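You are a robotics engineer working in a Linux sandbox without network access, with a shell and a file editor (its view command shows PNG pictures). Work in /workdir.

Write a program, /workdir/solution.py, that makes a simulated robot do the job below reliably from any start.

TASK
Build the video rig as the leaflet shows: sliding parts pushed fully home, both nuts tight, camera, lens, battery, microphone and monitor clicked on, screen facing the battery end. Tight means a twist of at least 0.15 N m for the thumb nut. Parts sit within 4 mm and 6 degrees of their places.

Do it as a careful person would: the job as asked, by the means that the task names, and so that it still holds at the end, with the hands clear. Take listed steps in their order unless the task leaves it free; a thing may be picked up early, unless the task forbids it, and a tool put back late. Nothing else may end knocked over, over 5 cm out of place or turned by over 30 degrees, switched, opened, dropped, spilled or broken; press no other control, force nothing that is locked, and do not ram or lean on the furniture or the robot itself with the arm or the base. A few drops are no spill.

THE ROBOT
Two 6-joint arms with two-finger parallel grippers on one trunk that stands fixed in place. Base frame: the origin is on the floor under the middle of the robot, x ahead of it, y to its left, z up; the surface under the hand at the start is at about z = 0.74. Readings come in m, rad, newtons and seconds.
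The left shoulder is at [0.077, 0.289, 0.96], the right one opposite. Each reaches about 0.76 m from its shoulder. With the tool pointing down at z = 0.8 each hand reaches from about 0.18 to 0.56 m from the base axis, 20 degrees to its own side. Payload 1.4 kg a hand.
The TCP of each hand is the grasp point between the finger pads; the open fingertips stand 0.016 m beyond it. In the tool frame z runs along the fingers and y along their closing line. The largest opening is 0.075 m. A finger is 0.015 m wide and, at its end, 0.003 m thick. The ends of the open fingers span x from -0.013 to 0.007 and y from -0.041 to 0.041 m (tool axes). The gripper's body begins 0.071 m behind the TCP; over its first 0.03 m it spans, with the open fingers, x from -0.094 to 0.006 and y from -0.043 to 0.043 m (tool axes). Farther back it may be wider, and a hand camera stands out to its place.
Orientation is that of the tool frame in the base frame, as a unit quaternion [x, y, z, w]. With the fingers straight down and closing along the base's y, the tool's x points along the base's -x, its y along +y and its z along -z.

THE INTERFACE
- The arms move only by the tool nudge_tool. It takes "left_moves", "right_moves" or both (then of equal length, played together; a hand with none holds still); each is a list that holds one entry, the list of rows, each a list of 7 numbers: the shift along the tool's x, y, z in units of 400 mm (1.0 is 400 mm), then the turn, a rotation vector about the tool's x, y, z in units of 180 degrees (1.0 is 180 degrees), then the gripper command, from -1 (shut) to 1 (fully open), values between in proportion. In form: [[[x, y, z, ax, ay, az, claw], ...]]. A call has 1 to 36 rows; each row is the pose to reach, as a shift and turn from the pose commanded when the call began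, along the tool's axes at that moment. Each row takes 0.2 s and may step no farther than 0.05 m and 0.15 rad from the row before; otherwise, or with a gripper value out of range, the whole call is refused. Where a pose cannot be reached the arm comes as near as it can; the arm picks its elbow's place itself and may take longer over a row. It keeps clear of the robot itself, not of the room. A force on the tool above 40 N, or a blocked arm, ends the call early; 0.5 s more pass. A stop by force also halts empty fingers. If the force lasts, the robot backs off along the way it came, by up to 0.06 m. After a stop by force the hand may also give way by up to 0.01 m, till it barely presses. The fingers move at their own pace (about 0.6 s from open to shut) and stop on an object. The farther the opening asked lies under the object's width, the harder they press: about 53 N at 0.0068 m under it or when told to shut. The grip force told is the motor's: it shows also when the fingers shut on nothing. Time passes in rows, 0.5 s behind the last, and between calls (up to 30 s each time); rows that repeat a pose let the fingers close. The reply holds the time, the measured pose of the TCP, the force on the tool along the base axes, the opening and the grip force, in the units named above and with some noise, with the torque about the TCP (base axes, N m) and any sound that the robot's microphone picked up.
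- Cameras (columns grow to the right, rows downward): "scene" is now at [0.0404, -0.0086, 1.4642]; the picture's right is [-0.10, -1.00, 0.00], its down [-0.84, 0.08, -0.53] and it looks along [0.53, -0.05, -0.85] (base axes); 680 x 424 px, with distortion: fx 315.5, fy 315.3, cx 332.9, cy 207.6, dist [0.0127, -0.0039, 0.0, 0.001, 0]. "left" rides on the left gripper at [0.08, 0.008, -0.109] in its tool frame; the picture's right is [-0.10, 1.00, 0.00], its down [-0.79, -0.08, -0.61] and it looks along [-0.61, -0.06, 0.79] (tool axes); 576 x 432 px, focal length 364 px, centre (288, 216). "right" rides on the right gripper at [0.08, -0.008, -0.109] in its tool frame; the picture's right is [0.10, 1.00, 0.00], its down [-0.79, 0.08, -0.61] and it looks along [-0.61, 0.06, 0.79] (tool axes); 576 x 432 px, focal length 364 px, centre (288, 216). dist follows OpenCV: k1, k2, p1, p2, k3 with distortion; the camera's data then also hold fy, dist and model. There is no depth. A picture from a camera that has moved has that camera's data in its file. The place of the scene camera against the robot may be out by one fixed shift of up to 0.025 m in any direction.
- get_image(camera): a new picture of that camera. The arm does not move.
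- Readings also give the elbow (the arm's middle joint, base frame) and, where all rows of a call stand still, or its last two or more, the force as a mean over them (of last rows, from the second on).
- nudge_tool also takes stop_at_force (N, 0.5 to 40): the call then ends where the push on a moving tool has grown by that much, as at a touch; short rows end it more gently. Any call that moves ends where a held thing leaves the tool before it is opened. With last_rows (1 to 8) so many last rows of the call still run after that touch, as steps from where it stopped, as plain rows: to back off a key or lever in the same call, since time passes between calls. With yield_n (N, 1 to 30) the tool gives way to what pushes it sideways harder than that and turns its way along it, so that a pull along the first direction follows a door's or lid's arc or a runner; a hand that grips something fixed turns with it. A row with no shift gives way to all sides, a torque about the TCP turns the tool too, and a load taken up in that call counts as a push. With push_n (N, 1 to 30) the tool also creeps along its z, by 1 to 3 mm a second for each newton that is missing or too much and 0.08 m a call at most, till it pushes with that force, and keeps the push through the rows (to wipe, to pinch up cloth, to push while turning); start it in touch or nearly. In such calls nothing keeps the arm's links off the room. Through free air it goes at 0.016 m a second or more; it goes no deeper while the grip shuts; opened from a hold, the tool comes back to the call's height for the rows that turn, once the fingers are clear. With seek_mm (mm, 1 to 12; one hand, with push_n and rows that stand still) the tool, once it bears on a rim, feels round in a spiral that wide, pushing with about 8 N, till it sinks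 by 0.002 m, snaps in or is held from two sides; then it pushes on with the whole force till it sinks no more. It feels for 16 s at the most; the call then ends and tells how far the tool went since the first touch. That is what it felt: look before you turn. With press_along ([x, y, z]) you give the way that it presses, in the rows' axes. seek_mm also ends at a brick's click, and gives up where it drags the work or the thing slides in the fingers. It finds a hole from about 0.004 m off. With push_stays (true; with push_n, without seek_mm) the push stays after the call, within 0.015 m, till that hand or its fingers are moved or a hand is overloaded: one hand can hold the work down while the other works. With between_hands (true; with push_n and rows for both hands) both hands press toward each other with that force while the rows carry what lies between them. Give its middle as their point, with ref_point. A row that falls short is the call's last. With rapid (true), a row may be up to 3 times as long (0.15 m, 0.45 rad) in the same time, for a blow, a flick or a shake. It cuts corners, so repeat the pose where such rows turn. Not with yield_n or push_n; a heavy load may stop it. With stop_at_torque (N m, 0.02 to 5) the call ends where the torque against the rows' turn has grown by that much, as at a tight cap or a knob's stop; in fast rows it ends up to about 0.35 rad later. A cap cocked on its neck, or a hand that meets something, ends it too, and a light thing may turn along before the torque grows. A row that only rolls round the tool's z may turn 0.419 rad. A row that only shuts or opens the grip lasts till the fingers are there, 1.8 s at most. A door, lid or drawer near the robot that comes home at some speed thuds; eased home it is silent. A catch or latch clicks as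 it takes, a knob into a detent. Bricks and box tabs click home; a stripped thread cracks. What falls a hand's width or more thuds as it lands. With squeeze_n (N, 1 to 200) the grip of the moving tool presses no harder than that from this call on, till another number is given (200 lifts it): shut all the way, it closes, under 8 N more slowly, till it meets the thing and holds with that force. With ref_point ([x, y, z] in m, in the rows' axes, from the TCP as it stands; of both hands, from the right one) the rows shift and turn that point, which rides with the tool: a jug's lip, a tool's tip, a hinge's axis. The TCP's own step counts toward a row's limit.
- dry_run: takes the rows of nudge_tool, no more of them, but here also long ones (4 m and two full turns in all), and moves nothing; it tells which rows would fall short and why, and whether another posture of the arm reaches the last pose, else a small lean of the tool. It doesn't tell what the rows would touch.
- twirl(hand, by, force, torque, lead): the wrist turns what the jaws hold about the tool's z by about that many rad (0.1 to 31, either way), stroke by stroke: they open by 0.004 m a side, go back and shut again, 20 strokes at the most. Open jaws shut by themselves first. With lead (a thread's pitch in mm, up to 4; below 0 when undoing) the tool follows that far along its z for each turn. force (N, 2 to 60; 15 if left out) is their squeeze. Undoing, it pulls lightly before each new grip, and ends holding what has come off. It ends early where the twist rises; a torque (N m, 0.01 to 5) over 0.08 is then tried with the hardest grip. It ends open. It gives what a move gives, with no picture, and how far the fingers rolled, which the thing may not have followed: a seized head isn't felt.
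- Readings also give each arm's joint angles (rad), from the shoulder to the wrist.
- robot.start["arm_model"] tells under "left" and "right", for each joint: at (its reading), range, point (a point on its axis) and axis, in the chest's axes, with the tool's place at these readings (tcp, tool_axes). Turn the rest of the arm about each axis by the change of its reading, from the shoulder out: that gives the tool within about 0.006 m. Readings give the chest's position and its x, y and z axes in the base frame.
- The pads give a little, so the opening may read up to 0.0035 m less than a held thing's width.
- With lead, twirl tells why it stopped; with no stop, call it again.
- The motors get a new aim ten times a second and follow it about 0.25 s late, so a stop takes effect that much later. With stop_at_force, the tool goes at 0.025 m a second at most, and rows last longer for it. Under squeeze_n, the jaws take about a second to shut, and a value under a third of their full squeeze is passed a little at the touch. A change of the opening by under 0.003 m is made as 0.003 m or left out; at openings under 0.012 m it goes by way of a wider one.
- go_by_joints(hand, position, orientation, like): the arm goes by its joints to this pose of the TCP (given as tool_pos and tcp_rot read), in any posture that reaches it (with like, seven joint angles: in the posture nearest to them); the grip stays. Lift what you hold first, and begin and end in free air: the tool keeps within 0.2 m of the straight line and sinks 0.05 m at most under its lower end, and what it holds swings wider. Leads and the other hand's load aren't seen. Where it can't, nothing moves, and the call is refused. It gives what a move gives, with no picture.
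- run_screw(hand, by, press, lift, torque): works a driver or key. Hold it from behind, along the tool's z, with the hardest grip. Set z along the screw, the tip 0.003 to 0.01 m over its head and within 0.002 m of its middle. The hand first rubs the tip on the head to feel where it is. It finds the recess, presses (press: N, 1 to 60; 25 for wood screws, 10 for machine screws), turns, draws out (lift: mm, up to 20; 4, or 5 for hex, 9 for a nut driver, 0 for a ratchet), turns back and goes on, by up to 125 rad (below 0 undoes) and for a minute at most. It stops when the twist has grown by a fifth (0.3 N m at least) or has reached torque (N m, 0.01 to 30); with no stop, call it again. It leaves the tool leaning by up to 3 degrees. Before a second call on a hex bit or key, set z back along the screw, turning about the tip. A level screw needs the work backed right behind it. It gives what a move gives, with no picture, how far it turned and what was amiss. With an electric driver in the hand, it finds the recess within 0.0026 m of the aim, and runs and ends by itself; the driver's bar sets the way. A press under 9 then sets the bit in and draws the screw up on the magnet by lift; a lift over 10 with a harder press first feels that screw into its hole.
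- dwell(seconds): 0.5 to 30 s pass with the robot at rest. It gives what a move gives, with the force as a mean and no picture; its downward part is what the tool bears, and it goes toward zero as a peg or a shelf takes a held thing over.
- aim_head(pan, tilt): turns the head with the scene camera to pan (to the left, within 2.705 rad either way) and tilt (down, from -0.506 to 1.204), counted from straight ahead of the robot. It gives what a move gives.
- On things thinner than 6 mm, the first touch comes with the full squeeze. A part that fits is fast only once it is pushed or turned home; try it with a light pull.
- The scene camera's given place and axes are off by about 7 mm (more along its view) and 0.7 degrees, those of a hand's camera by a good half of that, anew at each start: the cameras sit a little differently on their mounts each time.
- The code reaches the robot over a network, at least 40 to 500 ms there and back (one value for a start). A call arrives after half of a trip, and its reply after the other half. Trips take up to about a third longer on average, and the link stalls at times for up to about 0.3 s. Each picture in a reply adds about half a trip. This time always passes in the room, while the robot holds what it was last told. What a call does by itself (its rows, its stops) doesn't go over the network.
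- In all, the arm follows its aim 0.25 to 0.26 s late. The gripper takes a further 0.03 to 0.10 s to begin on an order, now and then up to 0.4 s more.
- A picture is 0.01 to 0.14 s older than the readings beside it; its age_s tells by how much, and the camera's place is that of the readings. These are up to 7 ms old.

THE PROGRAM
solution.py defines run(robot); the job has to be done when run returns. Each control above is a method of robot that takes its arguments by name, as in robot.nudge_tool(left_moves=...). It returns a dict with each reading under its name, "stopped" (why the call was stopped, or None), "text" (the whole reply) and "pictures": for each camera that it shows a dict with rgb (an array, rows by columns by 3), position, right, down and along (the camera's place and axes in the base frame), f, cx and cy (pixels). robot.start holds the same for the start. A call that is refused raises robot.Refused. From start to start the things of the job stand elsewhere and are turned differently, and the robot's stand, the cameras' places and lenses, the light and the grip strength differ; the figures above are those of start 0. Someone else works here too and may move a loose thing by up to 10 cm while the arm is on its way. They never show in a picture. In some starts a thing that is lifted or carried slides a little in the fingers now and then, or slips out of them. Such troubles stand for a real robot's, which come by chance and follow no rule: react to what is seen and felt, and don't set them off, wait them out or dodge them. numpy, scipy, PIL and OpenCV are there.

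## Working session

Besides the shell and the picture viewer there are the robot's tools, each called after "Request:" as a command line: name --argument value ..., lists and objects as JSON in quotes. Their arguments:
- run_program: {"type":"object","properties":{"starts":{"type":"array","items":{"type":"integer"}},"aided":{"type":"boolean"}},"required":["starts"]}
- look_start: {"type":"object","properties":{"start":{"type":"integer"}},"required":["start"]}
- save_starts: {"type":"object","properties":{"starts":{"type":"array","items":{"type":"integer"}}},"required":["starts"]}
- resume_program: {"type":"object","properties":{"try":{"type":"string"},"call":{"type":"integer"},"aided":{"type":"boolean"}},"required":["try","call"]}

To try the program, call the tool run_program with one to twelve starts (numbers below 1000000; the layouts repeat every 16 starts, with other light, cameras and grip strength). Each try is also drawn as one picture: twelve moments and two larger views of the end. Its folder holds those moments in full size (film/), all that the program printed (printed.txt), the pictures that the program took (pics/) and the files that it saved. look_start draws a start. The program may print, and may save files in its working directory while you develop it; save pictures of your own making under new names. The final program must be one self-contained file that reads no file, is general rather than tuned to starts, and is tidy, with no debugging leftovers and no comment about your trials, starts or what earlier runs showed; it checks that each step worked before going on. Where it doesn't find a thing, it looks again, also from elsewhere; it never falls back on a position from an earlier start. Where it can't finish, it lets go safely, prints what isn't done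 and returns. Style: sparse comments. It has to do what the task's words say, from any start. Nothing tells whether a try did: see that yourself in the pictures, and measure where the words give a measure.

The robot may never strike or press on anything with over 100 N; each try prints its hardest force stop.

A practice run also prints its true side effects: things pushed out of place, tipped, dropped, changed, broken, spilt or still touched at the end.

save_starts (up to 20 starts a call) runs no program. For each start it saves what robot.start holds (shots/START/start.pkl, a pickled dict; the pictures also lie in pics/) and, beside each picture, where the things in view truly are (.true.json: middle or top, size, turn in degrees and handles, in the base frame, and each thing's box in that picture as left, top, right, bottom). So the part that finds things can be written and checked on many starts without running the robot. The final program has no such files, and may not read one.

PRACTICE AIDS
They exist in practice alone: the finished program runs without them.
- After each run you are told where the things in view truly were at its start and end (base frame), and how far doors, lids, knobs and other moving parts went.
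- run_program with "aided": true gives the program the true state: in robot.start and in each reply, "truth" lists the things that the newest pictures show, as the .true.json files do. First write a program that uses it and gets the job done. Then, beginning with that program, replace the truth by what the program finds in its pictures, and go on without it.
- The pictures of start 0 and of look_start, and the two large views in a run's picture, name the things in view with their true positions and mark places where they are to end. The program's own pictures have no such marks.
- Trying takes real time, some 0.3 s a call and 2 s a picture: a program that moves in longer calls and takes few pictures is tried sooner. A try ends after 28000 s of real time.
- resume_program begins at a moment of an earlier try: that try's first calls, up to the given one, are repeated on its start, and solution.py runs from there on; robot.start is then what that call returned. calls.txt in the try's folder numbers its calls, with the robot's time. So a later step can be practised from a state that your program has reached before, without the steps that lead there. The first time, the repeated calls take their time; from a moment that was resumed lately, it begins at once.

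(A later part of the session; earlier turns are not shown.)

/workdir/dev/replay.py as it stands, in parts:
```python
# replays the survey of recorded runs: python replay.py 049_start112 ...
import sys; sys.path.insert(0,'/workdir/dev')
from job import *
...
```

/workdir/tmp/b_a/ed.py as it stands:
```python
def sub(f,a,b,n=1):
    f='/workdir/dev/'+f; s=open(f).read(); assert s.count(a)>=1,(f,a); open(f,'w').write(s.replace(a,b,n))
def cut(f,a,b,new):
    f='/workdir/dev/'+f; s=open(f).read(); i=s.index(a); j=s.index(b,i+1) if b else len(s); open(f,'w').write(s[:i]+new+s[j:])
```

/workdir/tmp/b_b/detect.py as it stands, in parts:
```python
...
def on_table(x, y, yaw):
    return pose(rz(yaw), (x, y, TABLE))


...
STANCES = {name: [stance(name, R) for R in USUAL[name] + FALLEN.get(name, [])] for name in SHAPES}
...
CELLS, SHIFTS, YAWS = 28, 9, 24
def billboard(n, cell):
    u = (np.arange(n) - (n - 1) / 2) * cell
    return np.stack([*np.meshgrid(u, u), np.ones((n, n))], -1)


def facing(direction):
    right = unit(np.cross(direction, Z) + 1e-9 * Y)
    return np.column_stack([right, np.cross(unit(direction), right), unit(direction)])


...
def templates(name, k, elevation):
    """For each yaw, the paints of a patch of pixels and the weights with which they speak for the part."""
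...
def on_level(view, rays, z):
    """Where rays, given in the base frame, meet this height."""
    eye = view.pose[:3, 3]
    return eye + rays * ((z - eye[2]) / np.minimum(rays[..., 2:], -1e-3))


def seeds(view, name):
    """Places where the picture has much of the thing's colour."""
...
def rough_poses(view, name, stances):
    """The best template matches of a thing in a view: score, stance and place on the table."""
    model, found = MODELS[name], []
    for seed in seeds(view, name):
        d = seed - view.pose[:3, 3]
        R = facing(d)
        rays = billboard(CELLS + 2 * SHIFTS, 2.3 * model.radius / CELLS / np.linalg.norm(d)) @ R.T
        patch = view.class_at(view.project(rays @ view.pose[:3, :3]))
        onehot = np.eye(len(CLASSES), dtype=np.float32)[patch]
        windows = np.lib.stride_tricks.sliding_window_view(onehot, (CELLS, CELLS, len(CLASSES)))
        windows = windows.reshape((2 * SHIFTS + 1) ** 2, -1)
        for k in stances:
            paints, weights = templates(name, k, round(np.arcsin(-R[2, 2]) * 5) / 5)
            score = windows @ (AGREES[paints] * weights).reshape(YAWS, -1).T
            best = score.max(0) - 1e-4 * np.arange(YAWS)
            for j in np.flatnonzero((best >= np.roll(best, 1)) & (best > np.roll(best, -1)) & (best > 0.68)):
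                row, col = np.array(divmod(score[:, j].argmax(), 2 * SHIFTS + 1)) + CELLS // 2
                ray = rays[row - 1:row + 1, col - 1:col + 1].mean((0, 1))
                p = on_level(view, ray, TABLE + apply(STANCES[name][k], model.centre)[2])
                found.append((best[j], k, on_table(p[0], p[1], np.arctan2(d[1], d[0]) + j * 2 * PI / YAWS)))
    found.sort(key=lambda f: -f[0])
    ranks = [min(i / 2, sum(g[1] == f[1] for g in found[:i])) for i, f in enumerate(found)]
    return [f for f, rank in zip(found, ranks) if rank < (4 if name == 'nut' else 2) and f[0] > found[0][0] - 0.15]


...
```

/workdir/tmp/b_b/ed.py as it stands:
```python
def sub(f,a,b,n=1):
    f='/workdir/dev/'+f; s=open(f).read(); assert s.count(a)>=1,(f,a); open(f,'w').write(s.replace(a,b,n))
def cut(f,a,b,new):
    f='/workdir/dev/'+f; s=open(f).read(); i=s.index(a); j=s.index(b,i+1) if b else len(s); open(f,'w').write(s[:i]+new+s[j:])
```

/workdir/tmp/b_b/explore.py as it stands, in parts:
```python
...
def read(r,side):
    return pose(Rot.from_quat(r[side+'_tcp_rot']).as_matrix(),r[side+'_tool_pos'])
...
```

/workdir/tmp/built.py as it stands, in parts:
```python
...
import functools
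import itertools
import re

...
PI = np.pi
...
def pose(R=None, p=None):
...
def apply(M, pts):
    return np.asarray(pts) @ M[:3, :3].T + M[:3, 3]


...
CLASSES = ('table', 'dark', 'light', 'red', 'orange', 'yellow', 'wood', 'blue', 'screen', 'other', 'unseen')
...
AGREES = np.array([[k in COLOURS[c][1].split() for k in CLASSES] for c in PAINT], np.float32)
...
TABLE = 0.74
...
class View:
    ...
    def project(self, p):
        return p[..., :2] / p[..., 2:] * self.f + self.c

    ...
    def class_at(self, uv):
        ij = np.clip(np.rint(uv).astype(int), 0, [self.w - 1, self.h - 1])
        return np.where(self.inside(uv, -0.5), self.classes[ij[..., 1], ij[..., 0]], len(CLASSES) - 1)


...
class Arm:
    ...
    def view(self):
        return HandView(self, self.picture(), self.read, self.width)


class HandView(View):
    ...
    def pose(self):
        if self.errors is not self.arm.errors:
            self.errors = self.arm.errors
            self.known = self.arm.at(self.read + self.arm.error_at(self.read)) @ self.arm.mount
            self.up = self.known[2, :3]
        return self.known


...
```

```bash
cd /workdir/dev; export OMP_NUM_THREADS=1 OPENBLAS_NUM_THREADS=1; cat > ../tmp/e12.py <<'E'
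import sys; sys.path.insert(0,'/workdir/dev')
from ed import sub
s=open('detect.py').read()
a=s.index("    for seed in seeds(view, name):"); b=s.index("    found.sort(key=lambda f: -f[0])")
s=s[:a]+'''    for seed, k in itertools.product(seeds(view, name), stances):
        level, eye = TABLE + apply(STANCES[name][k], model.centre)[2], view.pose[:3, 3]
        d = on_level(view, seed - eye, level) - eye
        R = facing(d)
        rays = billboard(CELLS + 2 * SHIFTS, 2.3 * model.radius / CELLS / np.linalg.norm(d)) @ R.T
        patch = view.class_at(view.project(rays @ view.pose[:3, :3]))
        onehot = np.eye(len(CLASSES), dtype=np.float32)[patch]
        windows = np.lib.stride_tricks.sliding_window_view(onehot, (CELLS, CELLS, len(CLASSES)))
        paints, weights = templates(name, k, round(np.arcsin(-R[2, 2]) * 5) / 5)
        score = windows.reshape((2 * SHIFTS + 1) ** 2, -1) @ (AGREES[paints] * weights).reshape(YAWS, -1).T
        best = score.max(0) - 1e-4 * np.arange(YAWS)
        for j in np.flatnonzero((best >= np.roll(best, 1)) & (best > np.roll(best, -1)) & (best > 0.68)):
            row, col = np.array(divmod(score[:, j].argmax(), 2 * SHIFTS + 1)) + CELLS // 2
            p = on_level(view, rays[row - 1:row + 1, col - 1:col + 1].mean((0, 1)), level)
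            found.append((best[j], k, on_table(p[0], p[1], np.arctan2(d[1], d[0]) + j * 2 * PI / YAWS)))
'''+s[b:]
s="import itertools\n"+s
open('detect.py','w').write(s)
E
python ../tmp/e12.py; (python replay.py 049_start{112,108,109,110,111,113,114,115,116,117} > ../tmp/s0.txt 2>&1 & python replay.py 049_start{118,119} 045_start{92,93,94,95,96,97,98} 043_start80 > ../tmp/s1.txt 2>&1; wait); cat ../tmp/s0.txt ../tmp/s1.txt
```

```text
112 0 sweeps 2 43 {'full filter rest': 0.48, 'nut': 0.36}
108 12 sweeps 2 49 {}
109 13 sweeps 2 42 {'full filter rest': 0.43, 'battery': 0.59, 'nut': 0.59}
110 14 sweeps 2 48 {'full lens rest': 0.53}
111 15 sweeps 2 48 {}
113 1 sweeps 2 47 {}
114 2 sweeps 2 48 {}
115 3 sweeps 2 45 {}
116 4 sweeps 2 45 {'matte': 0.53}
117 5 sweeps 2 44 {'full filter rest': 0.57, 'nut': 0.41}
118 6 sweeps 2 40 {'battery': 0.45}
119 7 sweeps 2 46 {'battery': 0.57}
92 12 sweeps 2 48 {}
93 13 sweeps 2 44 {}
94 14 sweeps 2 47 {'full lens rest': 0.28}
95 15 sweeps 2 49 {}
96 0 sweeps 2 45 {'battery': 0.36}
97 1 sweeps 2 41 {'battery': 0.4}
98 2 sweeps 2 46 {}
80 0 sweeps 2 43 {'full filter rest': 0.46, 'battery': 0.56}
```

```bash
cd /workdir/dev; export OMP_NUM_THREADS=1 OPENBLAS_NUM_THREADS=1; cat models.py | sed -n 1,36p; cat entry.py make.py | cut -c1-200; for r in 049_start113 049_start114 049_start115 045_start92 045_start97 045_start105; do python - $r <<'E'
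import sys,re
d='/workdir/runs/'+sys.argv[1]; T={int(l.split()[0]):float(l.split()[1]) for l in open(d+'/calls.txt') if l[0].isdigit()}
for l in open(d+'/log.txt'):
    w=l.split()
    if len(w)>2 and w[1]=='grip': g=int(w[0])
    if 'LOST' in l: print(sys.argv[1],w[2],g,w[0],round(T[int(w[0])-1]-T[g],1))
E
done
```

```text
from shapes import *

SHAPES = {
    'base': [box(pm(82.5), pm(65), (0, 13.5), 'dark', 3), box((-77.5, 63.5), pm(43), (13.5, 46), 'black'),
             cyl(2, (46, 53.5), (-57.5, 0), 5.8, 'steel', 0.8), cyl(2, (46, 53.5), (-7.5, 0), 5.8, 'steel', 0.8),
             box((37.7, 48.3), pm(14.3), (46, 58), 'brass', 1.5), *rod_holes(-77.5, -1, 31.1)],
    'rod': [cyl(0, pm(100), (0, 0), 15, 'steel', 1)],
    'focus': [box(pm(12.4), pm(43), (-13, 13.4), 'red'), box(pm(12.2), (-56.4, -43.7), (-2, 42), 'red'),
              cyl(1, (-59.6, -56.4), (0, 22.2), 46, 'white'), cyl(1, (-72, -59.6), (0, 22.2), 35, 'black', 1.5),
              cyl(0, pm(4), (-37.3, 44.3), 24.5, 'black'),
              *rod_holes(-12.4, -1, 0, 'dark red'), *rod_holes(12.4, 1, 0, 'dark red')],
    'matte': [box(pm(16), pm(43), (-13, 16.5), 'black'), box((-24, 4), pm(52), (16.5, 96), 'dark'),
              box((4, 16), pm(48), (16.5, 96), 'dark'), decal(2, 96, 1, (8.6, 0), (9, 82.5), 'hole'),
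              decal(0, 16, 1, (0, 55), 38.5, 'open'), decal(0, -24, -1, (0, 56.2), (99, 75), 'black'),
              *rod_holes(-16, -1, 0), *rod_holes(16, 1, 0)],
    'filter': [box(pm(3.5), pm(40), (0, 79), 'blue'), box(pm(3.6), pm(16), (79, 101), 'blue', 1.2),
               decal(0, 3.5, 1, (0, 39.5), (64, 62), 'tint'), decal(0, -3.5, -1, (0, 39.5), (64, 62), 'tint')],
    'plate': [box((-48, 86), pm(22), (0, 8.7), 'white'), box((-86, -48), pm(22), (0, 8.7), 'yellow'),
              box((-78, -58), pm(4.1), (8.7, 17.5), 'yellow', 1), box((62, 74), pm(6), (8.7, 17.5), 'black', 1),
              decal(2, 8.7, 1, (-25, 0), 7.3, 'hole'), decal(2, 8.7, 1, (25, 0), 7.3, 'hole')],
    'camera': [box(pm(45), pm(29), (0, 9.6), 'black'), box(pm(45), pm(29), (9.6, 70), 'grey', 3),
               cyl(2, (70, 87.5), (-25, 0), 5.7, 'steel', 0.5), cyl(2, (70, 87.5), (25, 0), 5.7, 'steel', 0.5),
               decal(0, -45, -1, (0, 40), 50, 'silver'), decal(0, -45.1, -1, (0, 40), 22.5, 'grey'),
               decal(2, 0, -1, (-25, 0), 6.6, 'hole'), decal(2, 0, -1, (25, 0), 6.6, 'hole')],
    'lens': [cyl(0, (-73, -68), (0, 0), 47.5, 'black'), cyl(0, (-68, -64.5), (0, 0), 48, 'white'),
             cyl(0, (-64.5, 0), (0, 0), 48.4, 'black', 3), cyl(0, (0, 10), (0, 0), 21.5, 'steel', 1),
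             decal(0, -73, -1, (0, 0), 40, 'glass')],
    'battery': [box(pm(16), pm(28), (0, 60), 'orange', 2.5), decal(1, 28, 1, (0, 41.4), (19.5, 23.3), 'black'),
                decal(1, -28, -1, (0, 41.4), (19.5, 23.3), 'black'), decal(2, 0, -1, (0, 0), (11, 29), 'dark red')],
    'nut': [cyl(2, (5, 16), (0, 0), 22, 'red'), cyl(2, (0, 5), (0, 0), 14, 'dark red'),
            decal(2, 16, 1, (0, 0), 6.1, 'hole')],
    'mic': [box(pm(15), pm(15), (0, 14), 'dark', 1.5), box(pm(8), pm(5.5), (14, 28), 'dark'),
            cyl(0, (-3.2, 42.3), (0, 36.3), 19.8, 'steel'), cyl(0, (-60.7, -3.2), (0, 36.3), 28.8, 'yellow', 3),
            decal(2, 0, -1, (0, 0), (20.7, 8.7), 'hole')],
    'monitor': [box(pm(15), pm(15), (0, 14), 'dark', 1.5), box(pm(8), pm(42), (14, 68), 'dark', 1.5),
                decal(0, 8, 1, (0, 41), (76, 46), 'screen'), decal(2, 0, -1, (0, 0), (12.6, 12.6), 'hole')],
# entry.py name RUNPREFIX.. : pushes during each entry
import sys,re,glob
name=sys.argv[1]
for d in sorted(sum([glob.glob(f'/workdir/runs/{p}*') for p in sys.argv[2:]],[])):
    cur=None; out=[]
    for l in open(d+'/log.txt'):
        m=re.match(r'(\d+)\s+hold (\w+)',l)
        if m: cur=m[2]
        if re.match(r'\d+ (push on|DONE|TROUBLE)',l) or 'fitted' in l:
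            if out: print(d[-11:],' '.join(out), '|',re.sub(r'\s+',' ',l)[:62].split('[')[0])
            out=[]; cur=None
        m=re.match(r'(\d+)\s+push (\S+) (\S+) \[(.*?)\] \[(.*?)\] \[(.*?)\]',l)
        if m and cur==name:
            p=[float(x) for x in m[4].split()]; f=[float(x) for x in m[6].split()]
            k=0 if name in('rod','focus','lens','matte','battery') else 2
            lat=(sum(x*x for x in p)-p[k]**2)**.5
            out.append(f'{float(m[2]):.0f}/{m[3]}:{p[k]*(1 if k==0 else -1):.1f}'+(f'({lat:.0f})' if m[2]=='5.0' else ''))
# make.py [debug] : writes /workdir/tmp/built.py (self-contained)
import re,sys,ast
debug=len(sys.argv)>1
HEAD='''"""Builds the video rig with both arms, guided by the hand cameras."""
import collections
import contextlib
import functools
import itertools
import re

import cv2
import numpy as np
from scipy.spatial import ConvexHull, cKDTree
from scipy.spatial.transform import Rotation as Rot
'''
PARTS=[('kin','Poses and kinematics'),('shapes','Shapes of the parts, in mm'),('models',None),('vision','Fitting models to pictures'),('hand','The hand as its camera sees it'),
('space','Distances'),('arm','One arm'),('detect','Finding things in a picture'),('world','What is known of the table'),('motion','Moving and looking around'),
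('grasps','Grasps and the leaflet\'s steps'),('plan','Planning'),('skills','Picking and placing'),('ground','Making room'),('build','Fitting parts'),('job','The job')]
DEBUG="""np.set_printoptions(precision=1,suppress=True,linewidth=170)
CALLS=[0,0]
def dbg(*a):
    with open('log.txt','a') as f: print(CALLS[0],*a,file=f)
def shot(view,bodies):
    bodies=[b for b in bodies if np.linalg.norm(b[1][:3,3])<0.4]
    im=cv2.resize((255*(view.rgb[...,::-1]/255)**0.55).astype(np.uint8),None,fx=2,fy=2,interpolation=cv2.INTER_CUBIC)
    for k,(m,M) in enumerate(bodies):
        e=Edges(view,m,M,[b for j,b in enumerate(bodies) if j!=k],5)
        if e.n<8: continue
        for uv,ww in zip(e.uv,e.match(M,0.8)[3]):
            x,y=np.rint((uv+0.5)*2-0.5).astype(int); im[y:y+2,x:x+2]=(0,255,0) if ww>0.4 else (255,0,255)
    cv2.imwrite(f'ov{CALLS[1]:03d}.jpg',im); dbg(f'    [ov{CALLS[1]}]'); CALLS[1]+=1
class Counted:
    def __init__(s,robot): s.r,s.start,s.Refused=robot,robot.start,robot.Refused
    def __getattr__(s,k):
        def g(**kw):
            r=getattr(s.r,k)(**kw); CALLS[0]+=1; return r
        return g
"""
out=HEAD
for name,title in PARTS:
    s=open(f'/workdir/dev/{name}.py').read()
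    s=re.sub(r'(?m)^(import|from) .*\n','',s)
    if name=='kin':
        s=s[:s.index('LOG = []')]+DEBUG*debug+s[s.index('X, Y, Z'):]
    if debug: s=s.replace('self.mark(',"'DONE', max(a.reply['clock'] for a in self.arms), (").replace('Builder(robot)','Builder(Counted(robot))').replace("        print(f'Stopped","        dbg(__impor
    else: s=''.join(l for l in s.splitlines(True) if 'dbg(' not in l and 'self.path =' not in l)
    out+='\n\n'+(f'# ---- {title}\n\n'+'\n'*s.strip().startswith(('def ','class ','@')) if title else '')+s.strip()+'\n'
open('/workdir/tmp/built.py','w').write(out)
tree=ast.parse(out)
loads={n.id for n in ast.walk(tree) if isinstance(n,ast.Name) and isinstance(n.ctx,ast.Load)}|{n.attr for n in ast.walk(tree) if isinstance(n,ast.Attribute) and isinstance(n.ctx,ast.Load)}
defs=[n.name for n in ast.walk(tree) if isinstance(n,(ast.FunctionDef,ast.ClassDef))]+[n.id for n in ast.walk(tree) if isinstance(n,ast.Name) and isinstance(n.ctx,ast.Store)]+[n.attr for n in ast.walk
print('unused',sorted(set(defs)-loads))
top=[n.name for n in tree.body if isinstance(n,(ast.FunctionDef,ast.ClassDef))]+[m.id for n in tree.body if isinstance(n,ast.Assign) for t in n.targets for m in ast.walk(t) if isinstance(m,ast.Name)]
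print('twice',{t for t in top if top.count(t)>1})
import builtins
args={n.arg for n in ast.walk(tree) if isinstance(n,ast.arg)}|{n.name for n in ast.walk(tree) if isinstance(n,ast.ExceptHandler)}
print('undefined',{n.id for n in ast.walk(tree) if isinstance(n,ast.Name)}-set(defs)-args-set(dir(builtins))-set(re.findall(r'\w+',HEAD)))
for f in ast.walk(tree):
    if isinstance(f,ast.FunctionDef):
        st={n.id for n in ast.walk(f) if isinstance(n,ast.Name) and isinstance(n.ctx,ast.Store)}|{a.arg for a in f.args.args}
        u=st-{n.id for n in ast.walk(f) if isinstance(n,ast.Name) and isinstance(n.ctx,ast.Load)}-{'_','self'}
        if u: print('unused in',f.name,u)
print(len(out.splitlines()),'lines; over 120:',sum(len(l)>120 for l in out.splitlines()))
049_start113 battery 627 629 2.1
049_start113 battery 656 660 5.9
049_start113 plate 754 758 5.7
049_start113 monitor 1192 1194 1.9
049_start114 camera 550 554 5.8
049_start114 plate 830 839 19.0
049_start115 battery 615 617 2.7
049_start115 plate 738 742 7.5
045_start92 focus 313 315 2.1
045_start97 matte 570 572 2.1
045_start105 camera 363 365 2.6
```

```bash
cd /workdir/dev; ls; wc -l *.py; ls /workdir; ls /workdir/bak
```

```text
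__pycache__
arm.py
batch.sh
bsum.py
build.py
clicks.py
colstat.py
crops.py
data.py
detect.py
dettest.py
ed.py
entry.py
explore.py
fin.py
gen.py
geom.py
grasps.py
ground.py
hand.py
handview.py
harness.py
job.py
kin.py
kinfit.py
kinfit0.py
make.py
models.py
mont.py
motion.py
nut.py
nutsum.py
p.sh
pic.py
pickviews.py
plan.py
plantest.py
replay.py
room.py
sdata.py
shapes.py
sitetest.py
skills.py
space.py
st.sh
stub.py
survtest.py
t1.py
t2.py
topv.py
topview.py
tr.py
truths16.pkl
vision.py
where.py
why.py
why2.py
world.py
   250 arm.py
     8 bsum.py
   212 build.py
    11 clicks.py
    27 colstat.py
    27 crops.py
    49 data.py
   143 detect.py
    24 dettest.py
     4 ed.py
    17 entry.py
    69 explore.py
    17 fin.py
    33 gen.py
    57 geom.py
   173 grasps.py
   161 ground.py
    80 hand.py
    16 handview.py
    67 harness.py
   315 job.py
   155 kin.py
    37 kinfit.py
    12 kinfit0.py
    63 make.py
    48 models.py
    16 mont.py
   170 motion.py
    12 nut.py
    18 nutsum.py
     8 pic.py
    30 pickviews.py
   220 plan.py
    37 plantest.py
    31 replay.py
    16 room.py
    35 sdata.py
    50 shapes.py
    35 sitetest.py
   231 skills.py
    70 space.py
    56 stub.py
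    27 survtest.py
     9 t1.py
    25 t2.py
    15 topv.py
    21 topview.py
    18 tr.py
   379 vision.py
    15 where.py
    12 why.py
    55 why2.py
   287 world.py
  3973 total
bak
dev
pics
runs
shots
solution.py
start0
tmp
ctx10_start.tgz
dev040
dev042
dev044
dev048
dev049
solution045.py
solution049.py
```

```bash
cd /workdir/dev; cat vision.py
```

```text
import functools
import numpy as np
import cv2
from kin import *
from shapes import *
from models import *

TABLE = 0.74


class Model:
    """Axis-aligned boxes and cylinders, with points sampled along their edges."""

    def __init__(self, solids, spacing=0.0015):
        self.solids = solids
        self.lo, self.hi = (np.array([s['span'][k] for s in solids]) for k in (0, 1))
        self.axis = np.array([s['axis'] for s in solids])
        self.paint = np.array([PAINT.index(s['colour']) for s in solids])
        self.round = np.array([s['round'] for s in solids])
        self.flat = np.array([s['flat'] for s in solids])
        self.centre = (self.lo.min(0) + self.hi.max(0)) / 2
        self.size = self.hi.max(0) - self.lo.min(0)
        self.radius = np.linalg.norm(self.size) / 2
        edges = [e + (k,) for k, s in enumerate(solids) for e in self._edges(s, spacing)]
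        self.p, self.t, self.n1, self.n2 = (
            np.vstack([np.broadcast_to(e[i], e[0].shape) for e in edges]) for i in range(4))
        self.solid = np.concatenate([np.full(len(e[0]), e[4]) for e in edges])
        self.group = np.concatenate([np.full(len(e[0]), g) for g, e in enumerate(edges)])
        self.spacing = spacing
        self.skin = np.vstack([self._skin(s) for s in solids if not s['flat']])

    @staticmethod
    def _skin(s):
        h = np.diff(s['span'], axis=0)[0] / 2
        u = np.stack(np.meshgrid(*[np.linspace(-1, 1, int(k / 0.006) + 3) for k in h]), -1).reshape(-1, 3)
        u = u[np.abs(u).max(1) > 0.999]
        if s['axis'] >= 0:
            ring = np.arange(3) != s['axis']
            u[:, ring] /= np.maximum(np.linalg.norm(u[:, ring], axis=1, keepdims=True), 1)
        return s['span'].mean(0) + u * h

    def distance(self, p):
        k = self.flat == 0
        c, half, axis = p[:, None] - (self.lo + self.hi)[k] / 2, (self.hi - self.lo)[k] / 2, self.axis[k]
        d = np.abs(c) - half
        for i in np.flatnonzero(axis >= 0):
            d[:, i, axis[i] - 1] = np.hypot(c[:, i, axis[i] - 1], c[:, i, axis[i] - 2]) - half[i, axis[i] - 1]
            d[:, i, axis[i] - 2] = -1
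        return (np.sqrt(np.sum(np.maximum(d, 0) ** 2, 2)) + np.minimum(d.max(2), 0)).min(1)

    @staticmethod
    def _edges(s, spacing):
        c, h, E = s['span'].mean(0), np.diff(s['span'], axis=0)[0] / 2, np.eye(3)
        face = np.sign(s['flat']) * E[abs(s['flat']) - 1]
        out = []
        if s['axis'] < 0:
            for a in range(3):
                n = max(int(2 * (h[a] - s['round']) / spacing) - 1, 1)
                along = ((np.arange(n) + 1) / (n + 1) * 2 - 1)[:, None] * (h[a] - s['round']) * E[a]
                for n1 in (E[a - 1], -E[a - 1]):
                    for n2 in (E[a - 2], -E[a - 2]):
                        if not s['flat']:
                            out.append((c + h * (n1 + n2) + along, E[a], n1, n2))
                        elif (n1 + n2) @ face > 0.5:
                            out.append((c + h * (n1 + n2) + along, E[a], face, face))
        else:
            a = s['axis']
            n = max(int(2 * PI * h[a - 1] / spacing / 4), 3)
            for end in [face] if s['flat'] else [E[a], -E[a]]:
                for quarter in range(4):
                    phi = (quarter + (np.arange(n) + 0.5) / n)[:, None] * PI / 2
                    out_n = np.cos(phi) * E[a - 2] + np.sin(phi) * E[a - 1]
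                    out.append((c + h * (end + out_n), np.cross(E[a], out_n), end, end if s['flat'] else out_n))
        return out

    def outline(self, eye):
        """Edge points that face the eye: sharp places, rounded places, tangents, solids, groups, softness."""
        v = eye - self.p
        f1, f2 = np.sum(v * self.n1, 1), np.sum(v * self.n2, 1)
        n = np.where(((f1 > 0) & (f2 > 0))[:, None], self.n1 + self.n2,
                     np.abs(f2)[:, None] * self.n1 + np.abs(f1)[:, None] * self.n2)
        n /= np.linalg.norm(n, axis=1, keepdims=True) + 1e-12
        r = self.round[self.solid]
        keep = (f1 > 0) | (f2 > 0)
        parts = [[a[keep] for a in (self.p, self.p + r[:, None] * (n - self.n1 - self.n2), self.t, self.solid,
                                    self.group, r * ((f1 > 0) & (f2 > 0)))]]
        for k in np.flatnonzero((self.axis >= 0) & (self.flat == 0)):
            a, c, h = self.axis[k], (self.lo[k] + self.hi[k]) / 2, (self.hi[k] - self.lo[k]) / 2
            e = np.eye(3)[a]
            d = (eye - c) * (1 - e)
            cos = h[a - 1] / max(np.linalg.norm(d), 1e-9)
            if cos < 0.95:
                m = max(int(2 * (h[a] - self.round[k]) / self.spacing) - 1, 1)
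                along = ((np.arange(m) + 1) / (m + 1) * 2 - 1)[:, None] * (h[a] - self.round[k]) * e
                for sign in (1, -1):
                    p = c + along + h[a - 1] * (cos * unit(d) + sign * np.sqrt(1 - cos ** 2) * np.cross(e, unit(d)))
                    parts.append([p, p, np.tile(e, (m, 1)), np.full(m, k),
                                  np.full(m, self.group[-1] + 2 * k + 1 + (sign > 0)), np.zeros(m)])
        return [np.concatenate(a) for a in zip(*parts)]

    def cast(self, o, D):
        """First hit of rays from o: distance, solid and surface normal."""
        Dn = np.where(np.abs(D) < 1e-9, 1e-9, D)
        t1, t2 = (self.lo - o)[None] / Dn[:, None], (self.hi - o)[None] / Dn[:, None]
        near, far = np.minimum(t1, t2), np.maximum(t1, t2)
        for k in np.flatnonzero(self.axis >= 0):
            i, j = self.axis[k] - 1, self.axis[k] - 2
            c = o - (self.lo[k] + self.hi[k]) / 2
            a, b = Dn[:, i] ** 2 + Dn[:, j] ** 2, Dn[:, i] * c[i] + Dn[:, j] * c[j]
            disc = b * b - a * (c[i] ** 2 + c[j] ** 2 - (self.hi[k, i] - self.lo[k, i]) ** 2 / 4)
            root = np.sqrt(np.maximum(disc, 0))
            near[:, k, i] = near[:, k, j] = np.where(disc > 0, (-b - root) / a, np.inf)
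            far[:, k, i] = far[:, k, j] = (root - b) / a
        enter = np.maximum(np.maximum(near[..., 0], near[..., 1]), near[..., 2])
        leave = np.minimum(np.minimum(far[..., 0], far[..., 1]), far[..., 2])
        enter[(enter > leave) | (enter < 0)] = np.inf
        k, rows = enter.argmin(1), np.arange(len(D))
        t, face = enter[rows, k], near[rows, k].argmax(1)
        face = np.where(self.flat[k] != 0, np.abs(self.flat[k]) - 1, face)
        normal = -np.eye(3)[face] * np.sign(Dn)
        curved = (self.axis[k] >= 0) & (face != self.axis[k]) & np.isfinite(t)
        kc = k[curved]
        radial = (o + D[curved] * t[curved, None] - (self.lo[kc] + self.hi[kc]) / 2) * (1 - np.eye(3)[self.axis[kc]])
        normal[curved] = radial / np.linalg.norm(radial, axis=1, keepdims=True)
        return t, k, normal


MODELS = {name: Model(solids) for name, solids in SHAPES.items()}


class View:
    """One picture of a hand camera. Poses are those of models in the camera's frame."""

    def __init__(self, picture, blocked=None):
        self.rgb = np.ascontiguousarray(picture['rgb'])
        self.f, self.c = picture['f'], np.array([picture['cx'] - 0.5, picture['cy'] - 0.5])
        self.h, self.w = self.rgb.shape[:2]
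        self.blocked = np.full((self.h, self.w), np.inf, np.float32) if blocked is None else blocked
        self.up = np.array([picture[k][2] for k in ('right', 'down', 'along')])
        self.soft = cv2.GaussianBlur(self.rgb.astype(np.float32), (0, 0), 0.7)
        px = cv2.resize(self.soft, None, fx=0.25, fy=0.25, interpolation=cv2.INTER_AREA).reshape(-1, 3)
        rg, bg = px[:, 0] / (px[:, 1] + 1), px[:, 2] / (px[:, 1] + 1)
        green = px[(rg > 0.55) & (rg < 0.97) & (bg > 0.55) & (bg < 0.97) & (rg + bg < 1.76) & (px[:, 1] > 90)]
        self.gain = np.median(green, 0) / RGB[0] if len(green) > 150 else np.ones(3)

    def project(self, p):
        return p[..., :2] / p[..., 2:] * self.f + self.c

    def directions(self, P, tangent):
        """Pixels of these edge points, their tangents and normals in the picture, and their foreshortening."""
        uv = self.project(P)
        T = self.project(P + 1e-3 * tangent) - uv
        length = np.linalg.norm(T, axis=1) + 1e-9
        T /= length[:, None]
        return uv, T, T[:, ::-1] * [1, -1], length * P[:, 2] / self.f * 1e3

    def rays(self, uv):
        return np.column_stack([(uv - self.c) / self.f, np.ones(len(uv))])

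    def sample(self, image, uv):
        uv = uv.astype(np.float32)
        if uv.ndim == 2:
            return self.sample(image, uv[:, None])[:, 0]
        return cv2.remap(image, uv[..., 0], uv[..., 1], cv2.INTER_LINEAR, borderMode=cv2.BORDER_REPLICATE)

    def inside(self, uv, margin=2):
        return np.all((uv > margin) & (uv < np.array([self.w, self.h]) - 1 - margin), axis=-1)

    def block_depth(self, uv):
        ij = np.clip(np.rint(uv).astype(int), 0, [self.w - 1, self.h - 1])
        return self.blocked[ij[..., 1], ij[..., 0]]

    def cast(self, uv, bodies):
        """Depth, body, solid, normal, paint and expected colour at these pixels."""
        depth, body, solid, normal, paint = cast_rays(self.rays(uv), bodies)
        normal[body < 0] = self.up
        colour = RGB[paint] * self.gain * np.clip(0.55 + 0.45 * normal @ self.up, 0.4, 1)[:, None]
        return depth, body, solid, normal, paint, colour

    def classes(self):
        c = np.log(self.soft / self.gain + 8)
        light, r, b = c[..., 1], c[..., 0] - c[..., 1], c[..., 2] - c[..., 1]
        neutral = (np.abs(r + 0.1) < 0.26) & (np.abs(b + 0.12) < 0.2)
        # A channel at the top of its range is brighter than it shows.
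        full_r, full_g, full_b = np.moveaxis(self.soft > 246, -1, 0)
        rules = {'unseen': self.blocked < 1, 'red': r > 0.72, 'orange': (r > 0.23 - 0.1 * full_r) & (b < -0.25),
                 'yellow': (b < -0.65) & (light > 4.6), 'blue': (b > 0.26) | full_b & (r < -0.38),
                 'screen': (b > 0.02) & (r < -0.12),
                 'table': (np.hypot(r + 0.2, b + 0.21) < 0.09 + 0.07 * (full_g & ~full_r)) & (light > 4.5),
                 'wood': ((r > 0) | full_r) & (b < -0.2 + 0.05 * full_g) & (light > 4.2),
                 'dark': neutral & (light < 5.05), 'light': neutral}
        red, table = (cv2.dilate(rules[k].astype(np.uint8), np.ones((5, 5), np.uint8)) > 0 for k in ('red', 'table'))
        classes = np.select(list(rules.values()), [CLASSES.index(k) for k in rules], CLASSES.index('other'))
        classes[red & table & ~rules['red'] & ~rules['unseen']] = 0
        return classes.astype(np.uint8)

    def class_at(self, uv):
        ij = np.clip(np.rint(uv).astype(int), 0, [self.w - 1, self.h - 1])
        return np.where(self.inside(uv, -0.5), self.classes[ij[..., 1], ij[..., 0]], len(CLASSES) - 1)


def cast_rays(D, bodies):
    depth, body, solid = np.full(len(D), np.inf), np.full(len(D), -1), np.full(len(D), -1)
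    normal, paint, norm2 = np.zeros((len(D), 3)), np.zeros(len(D), int), np.sum(D * D, 1)
    for b, (model, M) in enumerate(bodies):
        c = apply(M, model.centre)
        near = np.flatnonzero(c @ c - np.maximum(D @ c, 0) ** 2 / norm2 < model.radius ** 2)
        if len(near):
            t, k, n = model.cast(-M[:3, :3].T @ M[:3, 3], D[near] @ M[:3, :3])
            hit = t < depth[near]
            i = near[hit]
            depth[i], body[i], solid[i], paint[i] = t[hit], b, k[hit], model.paint[k[hit]]
            normal[i] = n[hit] @ M[:3, :3].T
    return depth, body, solid, normal, paint


class Profiles:
    """Points of a model, with the picture's edges found along their normals."""

    def measure(self, view, M, p, t, group, reach, colour, vague, soft):
        self.view, self.reach, self.n, self.p, self.group = view, reach, len(p), p, group
        if self.n < 8:
            return
        P = apply(M, p)
        self.uv, T, self.N, _ = view.directions(P, t @ M[:3, :3].T)
        self.px_per_m = view.f / P[:, 2]
        self.blur = soft * self.px_per_m
        d = np.arange(-reach - 2, reach + 2.01, 0.5)
        line = self.uv[:, None] + d[None, :, None] * self.N[:, None]
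        strip = sum(view.sample(view.soft, line + s * T[:, None]) for s in (-1.5, 0, 1.5)) / 3
        grad = strip[:, 4:] - strip[:, :-4]
        level = (strip[:, 4:] + strip[:, :-4]).mean(2) / 2
        change = colour[1] - colour[0]
        size = np.linalg.norm(change, axis=1)
        sure = (size > 0.55 * np.linalg.norm(colour, axis=2).min(0) + 12) & ~vague
        along = np.einsum('ndc,nc->nd', grad, change / (size[:, None] + 1e-9))
        g = np.where(sure[:, None], np.maximum(along, -0.15 * along), np.linalg.norm(grad, axis=2))
        g[~view.inside(line[:, 2:-2], 1) | (view.block_depth(line[:, 2:-2]) < P[:, 2:] + 0.004)] = 0
        half = np.where(sure[:, None], np.maximum(0.13 * size[:, None], 4), 0) + 2.5 + 0.05 * level
        mid = g[:, 1:-1]
        peak = (mid > g[:, :-2]) & (mid >= g[:, 2:]) & (g[:, :-2] > 0) & (g[:, 2:] > 0)
        bend = np.minimum(g[:, :-2] - 2 * mid + g[:, 2:], -1e-6)
        place = d[3:-3] + 0.25 * np.clip((g[:, :-2] - g[:, 2:]) / bend, -1, 1)
        worth = np.where(peak, mid ** 2 / (mid ** 2 + half[:, 1:-1] ** 2), 0)
        best = np.argsort(-(worth * (1 + 0.001 * mid)), axis=1)[:, :4 + reach // 3]
        self.place, self.worth = np.take_along_axis(place, best, 1), np.take_along_axis(worth, best, 1)

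    def offsets(self, M):
        """Shift of each point along its normal at pose M, and its derivative by a twist in the model's frame."""
        P = apply(M, self.p)
        v = self.view
        g = np.column_stack([self.N, -np.sum(self.N * P[:, :2], 1) / P[:, 2]]) * (v.f / P[:, 2:]) @ M[:3, :3]
        return np.sum((v.project(P) - self.uv) * self.N, 1), np.hstack([g, np.cross(self.p, g)])

    def match(self, M, sigma):
        """Residuals, weights and derivatives for the likeliest picture edge at each point."""
        d, J = self.offsets(M)
        r = self.place - d[:, None]
        w = self.worth * np.exp(-0.5 * r ** 2 / (sigma ** 2 + (0.4 * self.blur[:, None]) ** 2))
        k, rows = w.argmax(1), np.arange(self.n)
        r, w = r[rows, k], w[rows, k]
        count = np.bincount(self.group, w)[self.group]
        bias = 0.15 ** 2 + (0.00012 * self.px_per_m) ** 2 + (0.35 * self.blur) ** 2
        return r, w / (0.3 + count * bias), J, w

    def table(self, sigma):
        grid = np.arange(-self.reach, self.reach + 0.01, 0.5)
        off = grid[None, :, None] - self.place[:, None]
        return (self.worth[:, None] * np.exp(-0.5 * off ** 2 / sigma ** 2)).max(2)


class Edges(Profiles):
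    """The edges of a model that show at pose M among the other bodies."""

    def __init__(self, view, model, M, others=(), reach=8, most=700):
        sharp, p, t, solid, group, soft = model.outline(-M[:3, :3].T @ M[:3, 3])
        P = apply(M, p)
        i = np.flatnonzero(P[:, 2] > 0.03)
        i = i[view.inside(view.project(P[i]), 3)]
        i = i[view.block_depth(view.project(P[i])) > P[i, 2] + 0.004]
        i = thin(i, 2 * most)
        S = apply(M, sharp[i])
        at, _, N, length = view.directions(S, t[i] @ M[:3, :3].T)
        depth, body, hit, normal, paint, colour = (
            a.reshape((2, len(i)) + a.shape[1:])
            for a in view.cast(np.vstack([at - 0.6 * N, at + 0.6 * N]), [(model, M), *others]))
        own = (body == 0) & (hit == solid[i]) & (np.abs(depth - S[:, 2]) < 0.006)
        level = np.abs(np.minimum(depth[0], 9) - np.minimum(depth[1], 9)) < 0.003
        same = (paint[0] == paint[1]) & (np.sum(normal[0] * normal[1], 1) > 0.9) & level
        hidden = (depth < S[:, 2] - np.where(body > 0, 0.001, 0.006)).any(0)
        ok = thin(np.flatnonzero(own.any(0) & ~hidden & ~same & (length > 0.25)), most)
        i, self.solid = i[ok], solid[i[ok]]
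        vague = np.isin(paint[:, ok], [PAINT.index('steel'), PAINT.index('open')]).any(0)
        self.measure(view, M, p[i], t[i], group[i], reach, colour[:, ok], vague, soft[i])
        # The outline as a whole may look a little wider or narrower than it is, most of all on mirroring steel.
        self.swell = np.where(vague, 0.0005, 0.00012) * np.subtract(*own[:, ok].astype(int)) * view.f / S[ok, 2]


def thin(items, most):
    return items if len(items) <= most else items[np.linspace(0, len(items) - 1, most).astype(int)]


def moved(M, twist):
    return M @ pose(rexp(twist[3:]), twist[:3])


def twist_between(A, B):
    D = inv(A) @ B
    return np.r_[D[:3, 3], rlog(D[:3, :3])]


def adjoint(M):
    """Takes twists from M's own frame to the frame it is given in."""
    R, A = M[:3, :3], np.zeros((6, 6))
    A[:3, :3] = A[3:, 3:] = R
    A[:3, 3:] = np.cross(M[:3, 3], R.T).T
    return A


def spread(shift, turn):
    return np.diag(np.r_[np.ones(3) * shift, np.ones(3) * turn] ** 2)


RNG = np.random.default_rng(0)


def search(view, model, M, cov, others):
    """Annealed random search over poses near M for the best edge match."""
    probe = Edges(view, model, M, others, 2, 100)
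    if probe.n < 8:
        return M
    J = probe.offsets(M)[1]
    reach = int(np.clip(2.5 * np.sqrt(np.einsum('ni,ij,nj->n', J, cov, J).mean()) + 3, 5, 36))
    e = Edges(view, model, M, others, reach, 260)
    if e.n < 8:
        return M
    J = e.offsets(M)[1]
    L = np.linalg.cholesky(cov + 1e-14 * np.eye(6))
    A = (J @ L).astype(np.float32)
    val, vec = np.linalg.eigh(A.T @ A / e.n)
    A, L, gain = A @ vec, L @ vec, np.sqrt(np.maximum(val, 1e-6))
    z = RNG.normal(size=(1500, 6)) * np.minimum(1, gain / 3)
    z[0] = 0
    base = np.arange(e.n) * (4 * reach + 1)
    for sigma in (max(reach / 7, 2), 2.5, 1.8, 1.3, 1.0):
        table = e.table(sigma)
        table -= 0.5 * table.mean(1, keepdims=True)
        table[:, [0, -1]] = 0
        table = table.ravel()
        for _ in range(2):
            idx = np.clip((z.astype(np.float32) @ A.T * 2 + 2 * reach + 0.5).astype(np.int32), 0, 4 * reach)
            score = table[idx + base].mean(1) - 0.004 * np.sum(z * z, 1)
            top = z[np.argsort(-score)[:40]]
            z = np.vstack([top, top[RNG.integers(0, 40, 500) // RNG.integers(1, 4, 500)]
                           + RNG.normal(size=(500, 6)) * np.minimum(0.5, 0.5 * sigma / gain)])
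    return moved(M, L @ z[0])


class Fit:
    """The pose of a model in a view, from a guess M with covariance cov (twists in the model's frame)."""

    def __init__(self, view, model, M, cov, others=(), wide=True):
        guess, prior = M, np.linalg.inv(cov + 1e-14 * np.eye(6))
        self.info, self.score, self.n = np.zeros((6, 6)), 0.0, 0
        if wide:
            M = search(view, model, M, cov, others)
        for sigmas in ((2.5, 2, 1.5, 1.2), (1.2, 1, 0.8, 0.8)):
            e = Edges(view, model, M, others, 5)
            if e.n < 8:
                break
            for sigma in sigmas:
                r, w, J, good = e.match(M, sigma)
                K = J.T * w - np.outer((w * e.swell) @ J, w * e.swell) / (1 + w @ e.swell ** 2)
                self.info = K @ J
                M = moved(M, np.linalg.solve(self.info + prior, K @ r - prior @ twist_between(guess, M)))
            self.score, self.n, self.edges = good.mean(), e.n, e
            self.pull = K @ e.match(M, 0.8)[0]
        self.M, self.cov = M, np.linalg.inv(self.info + prior)
```

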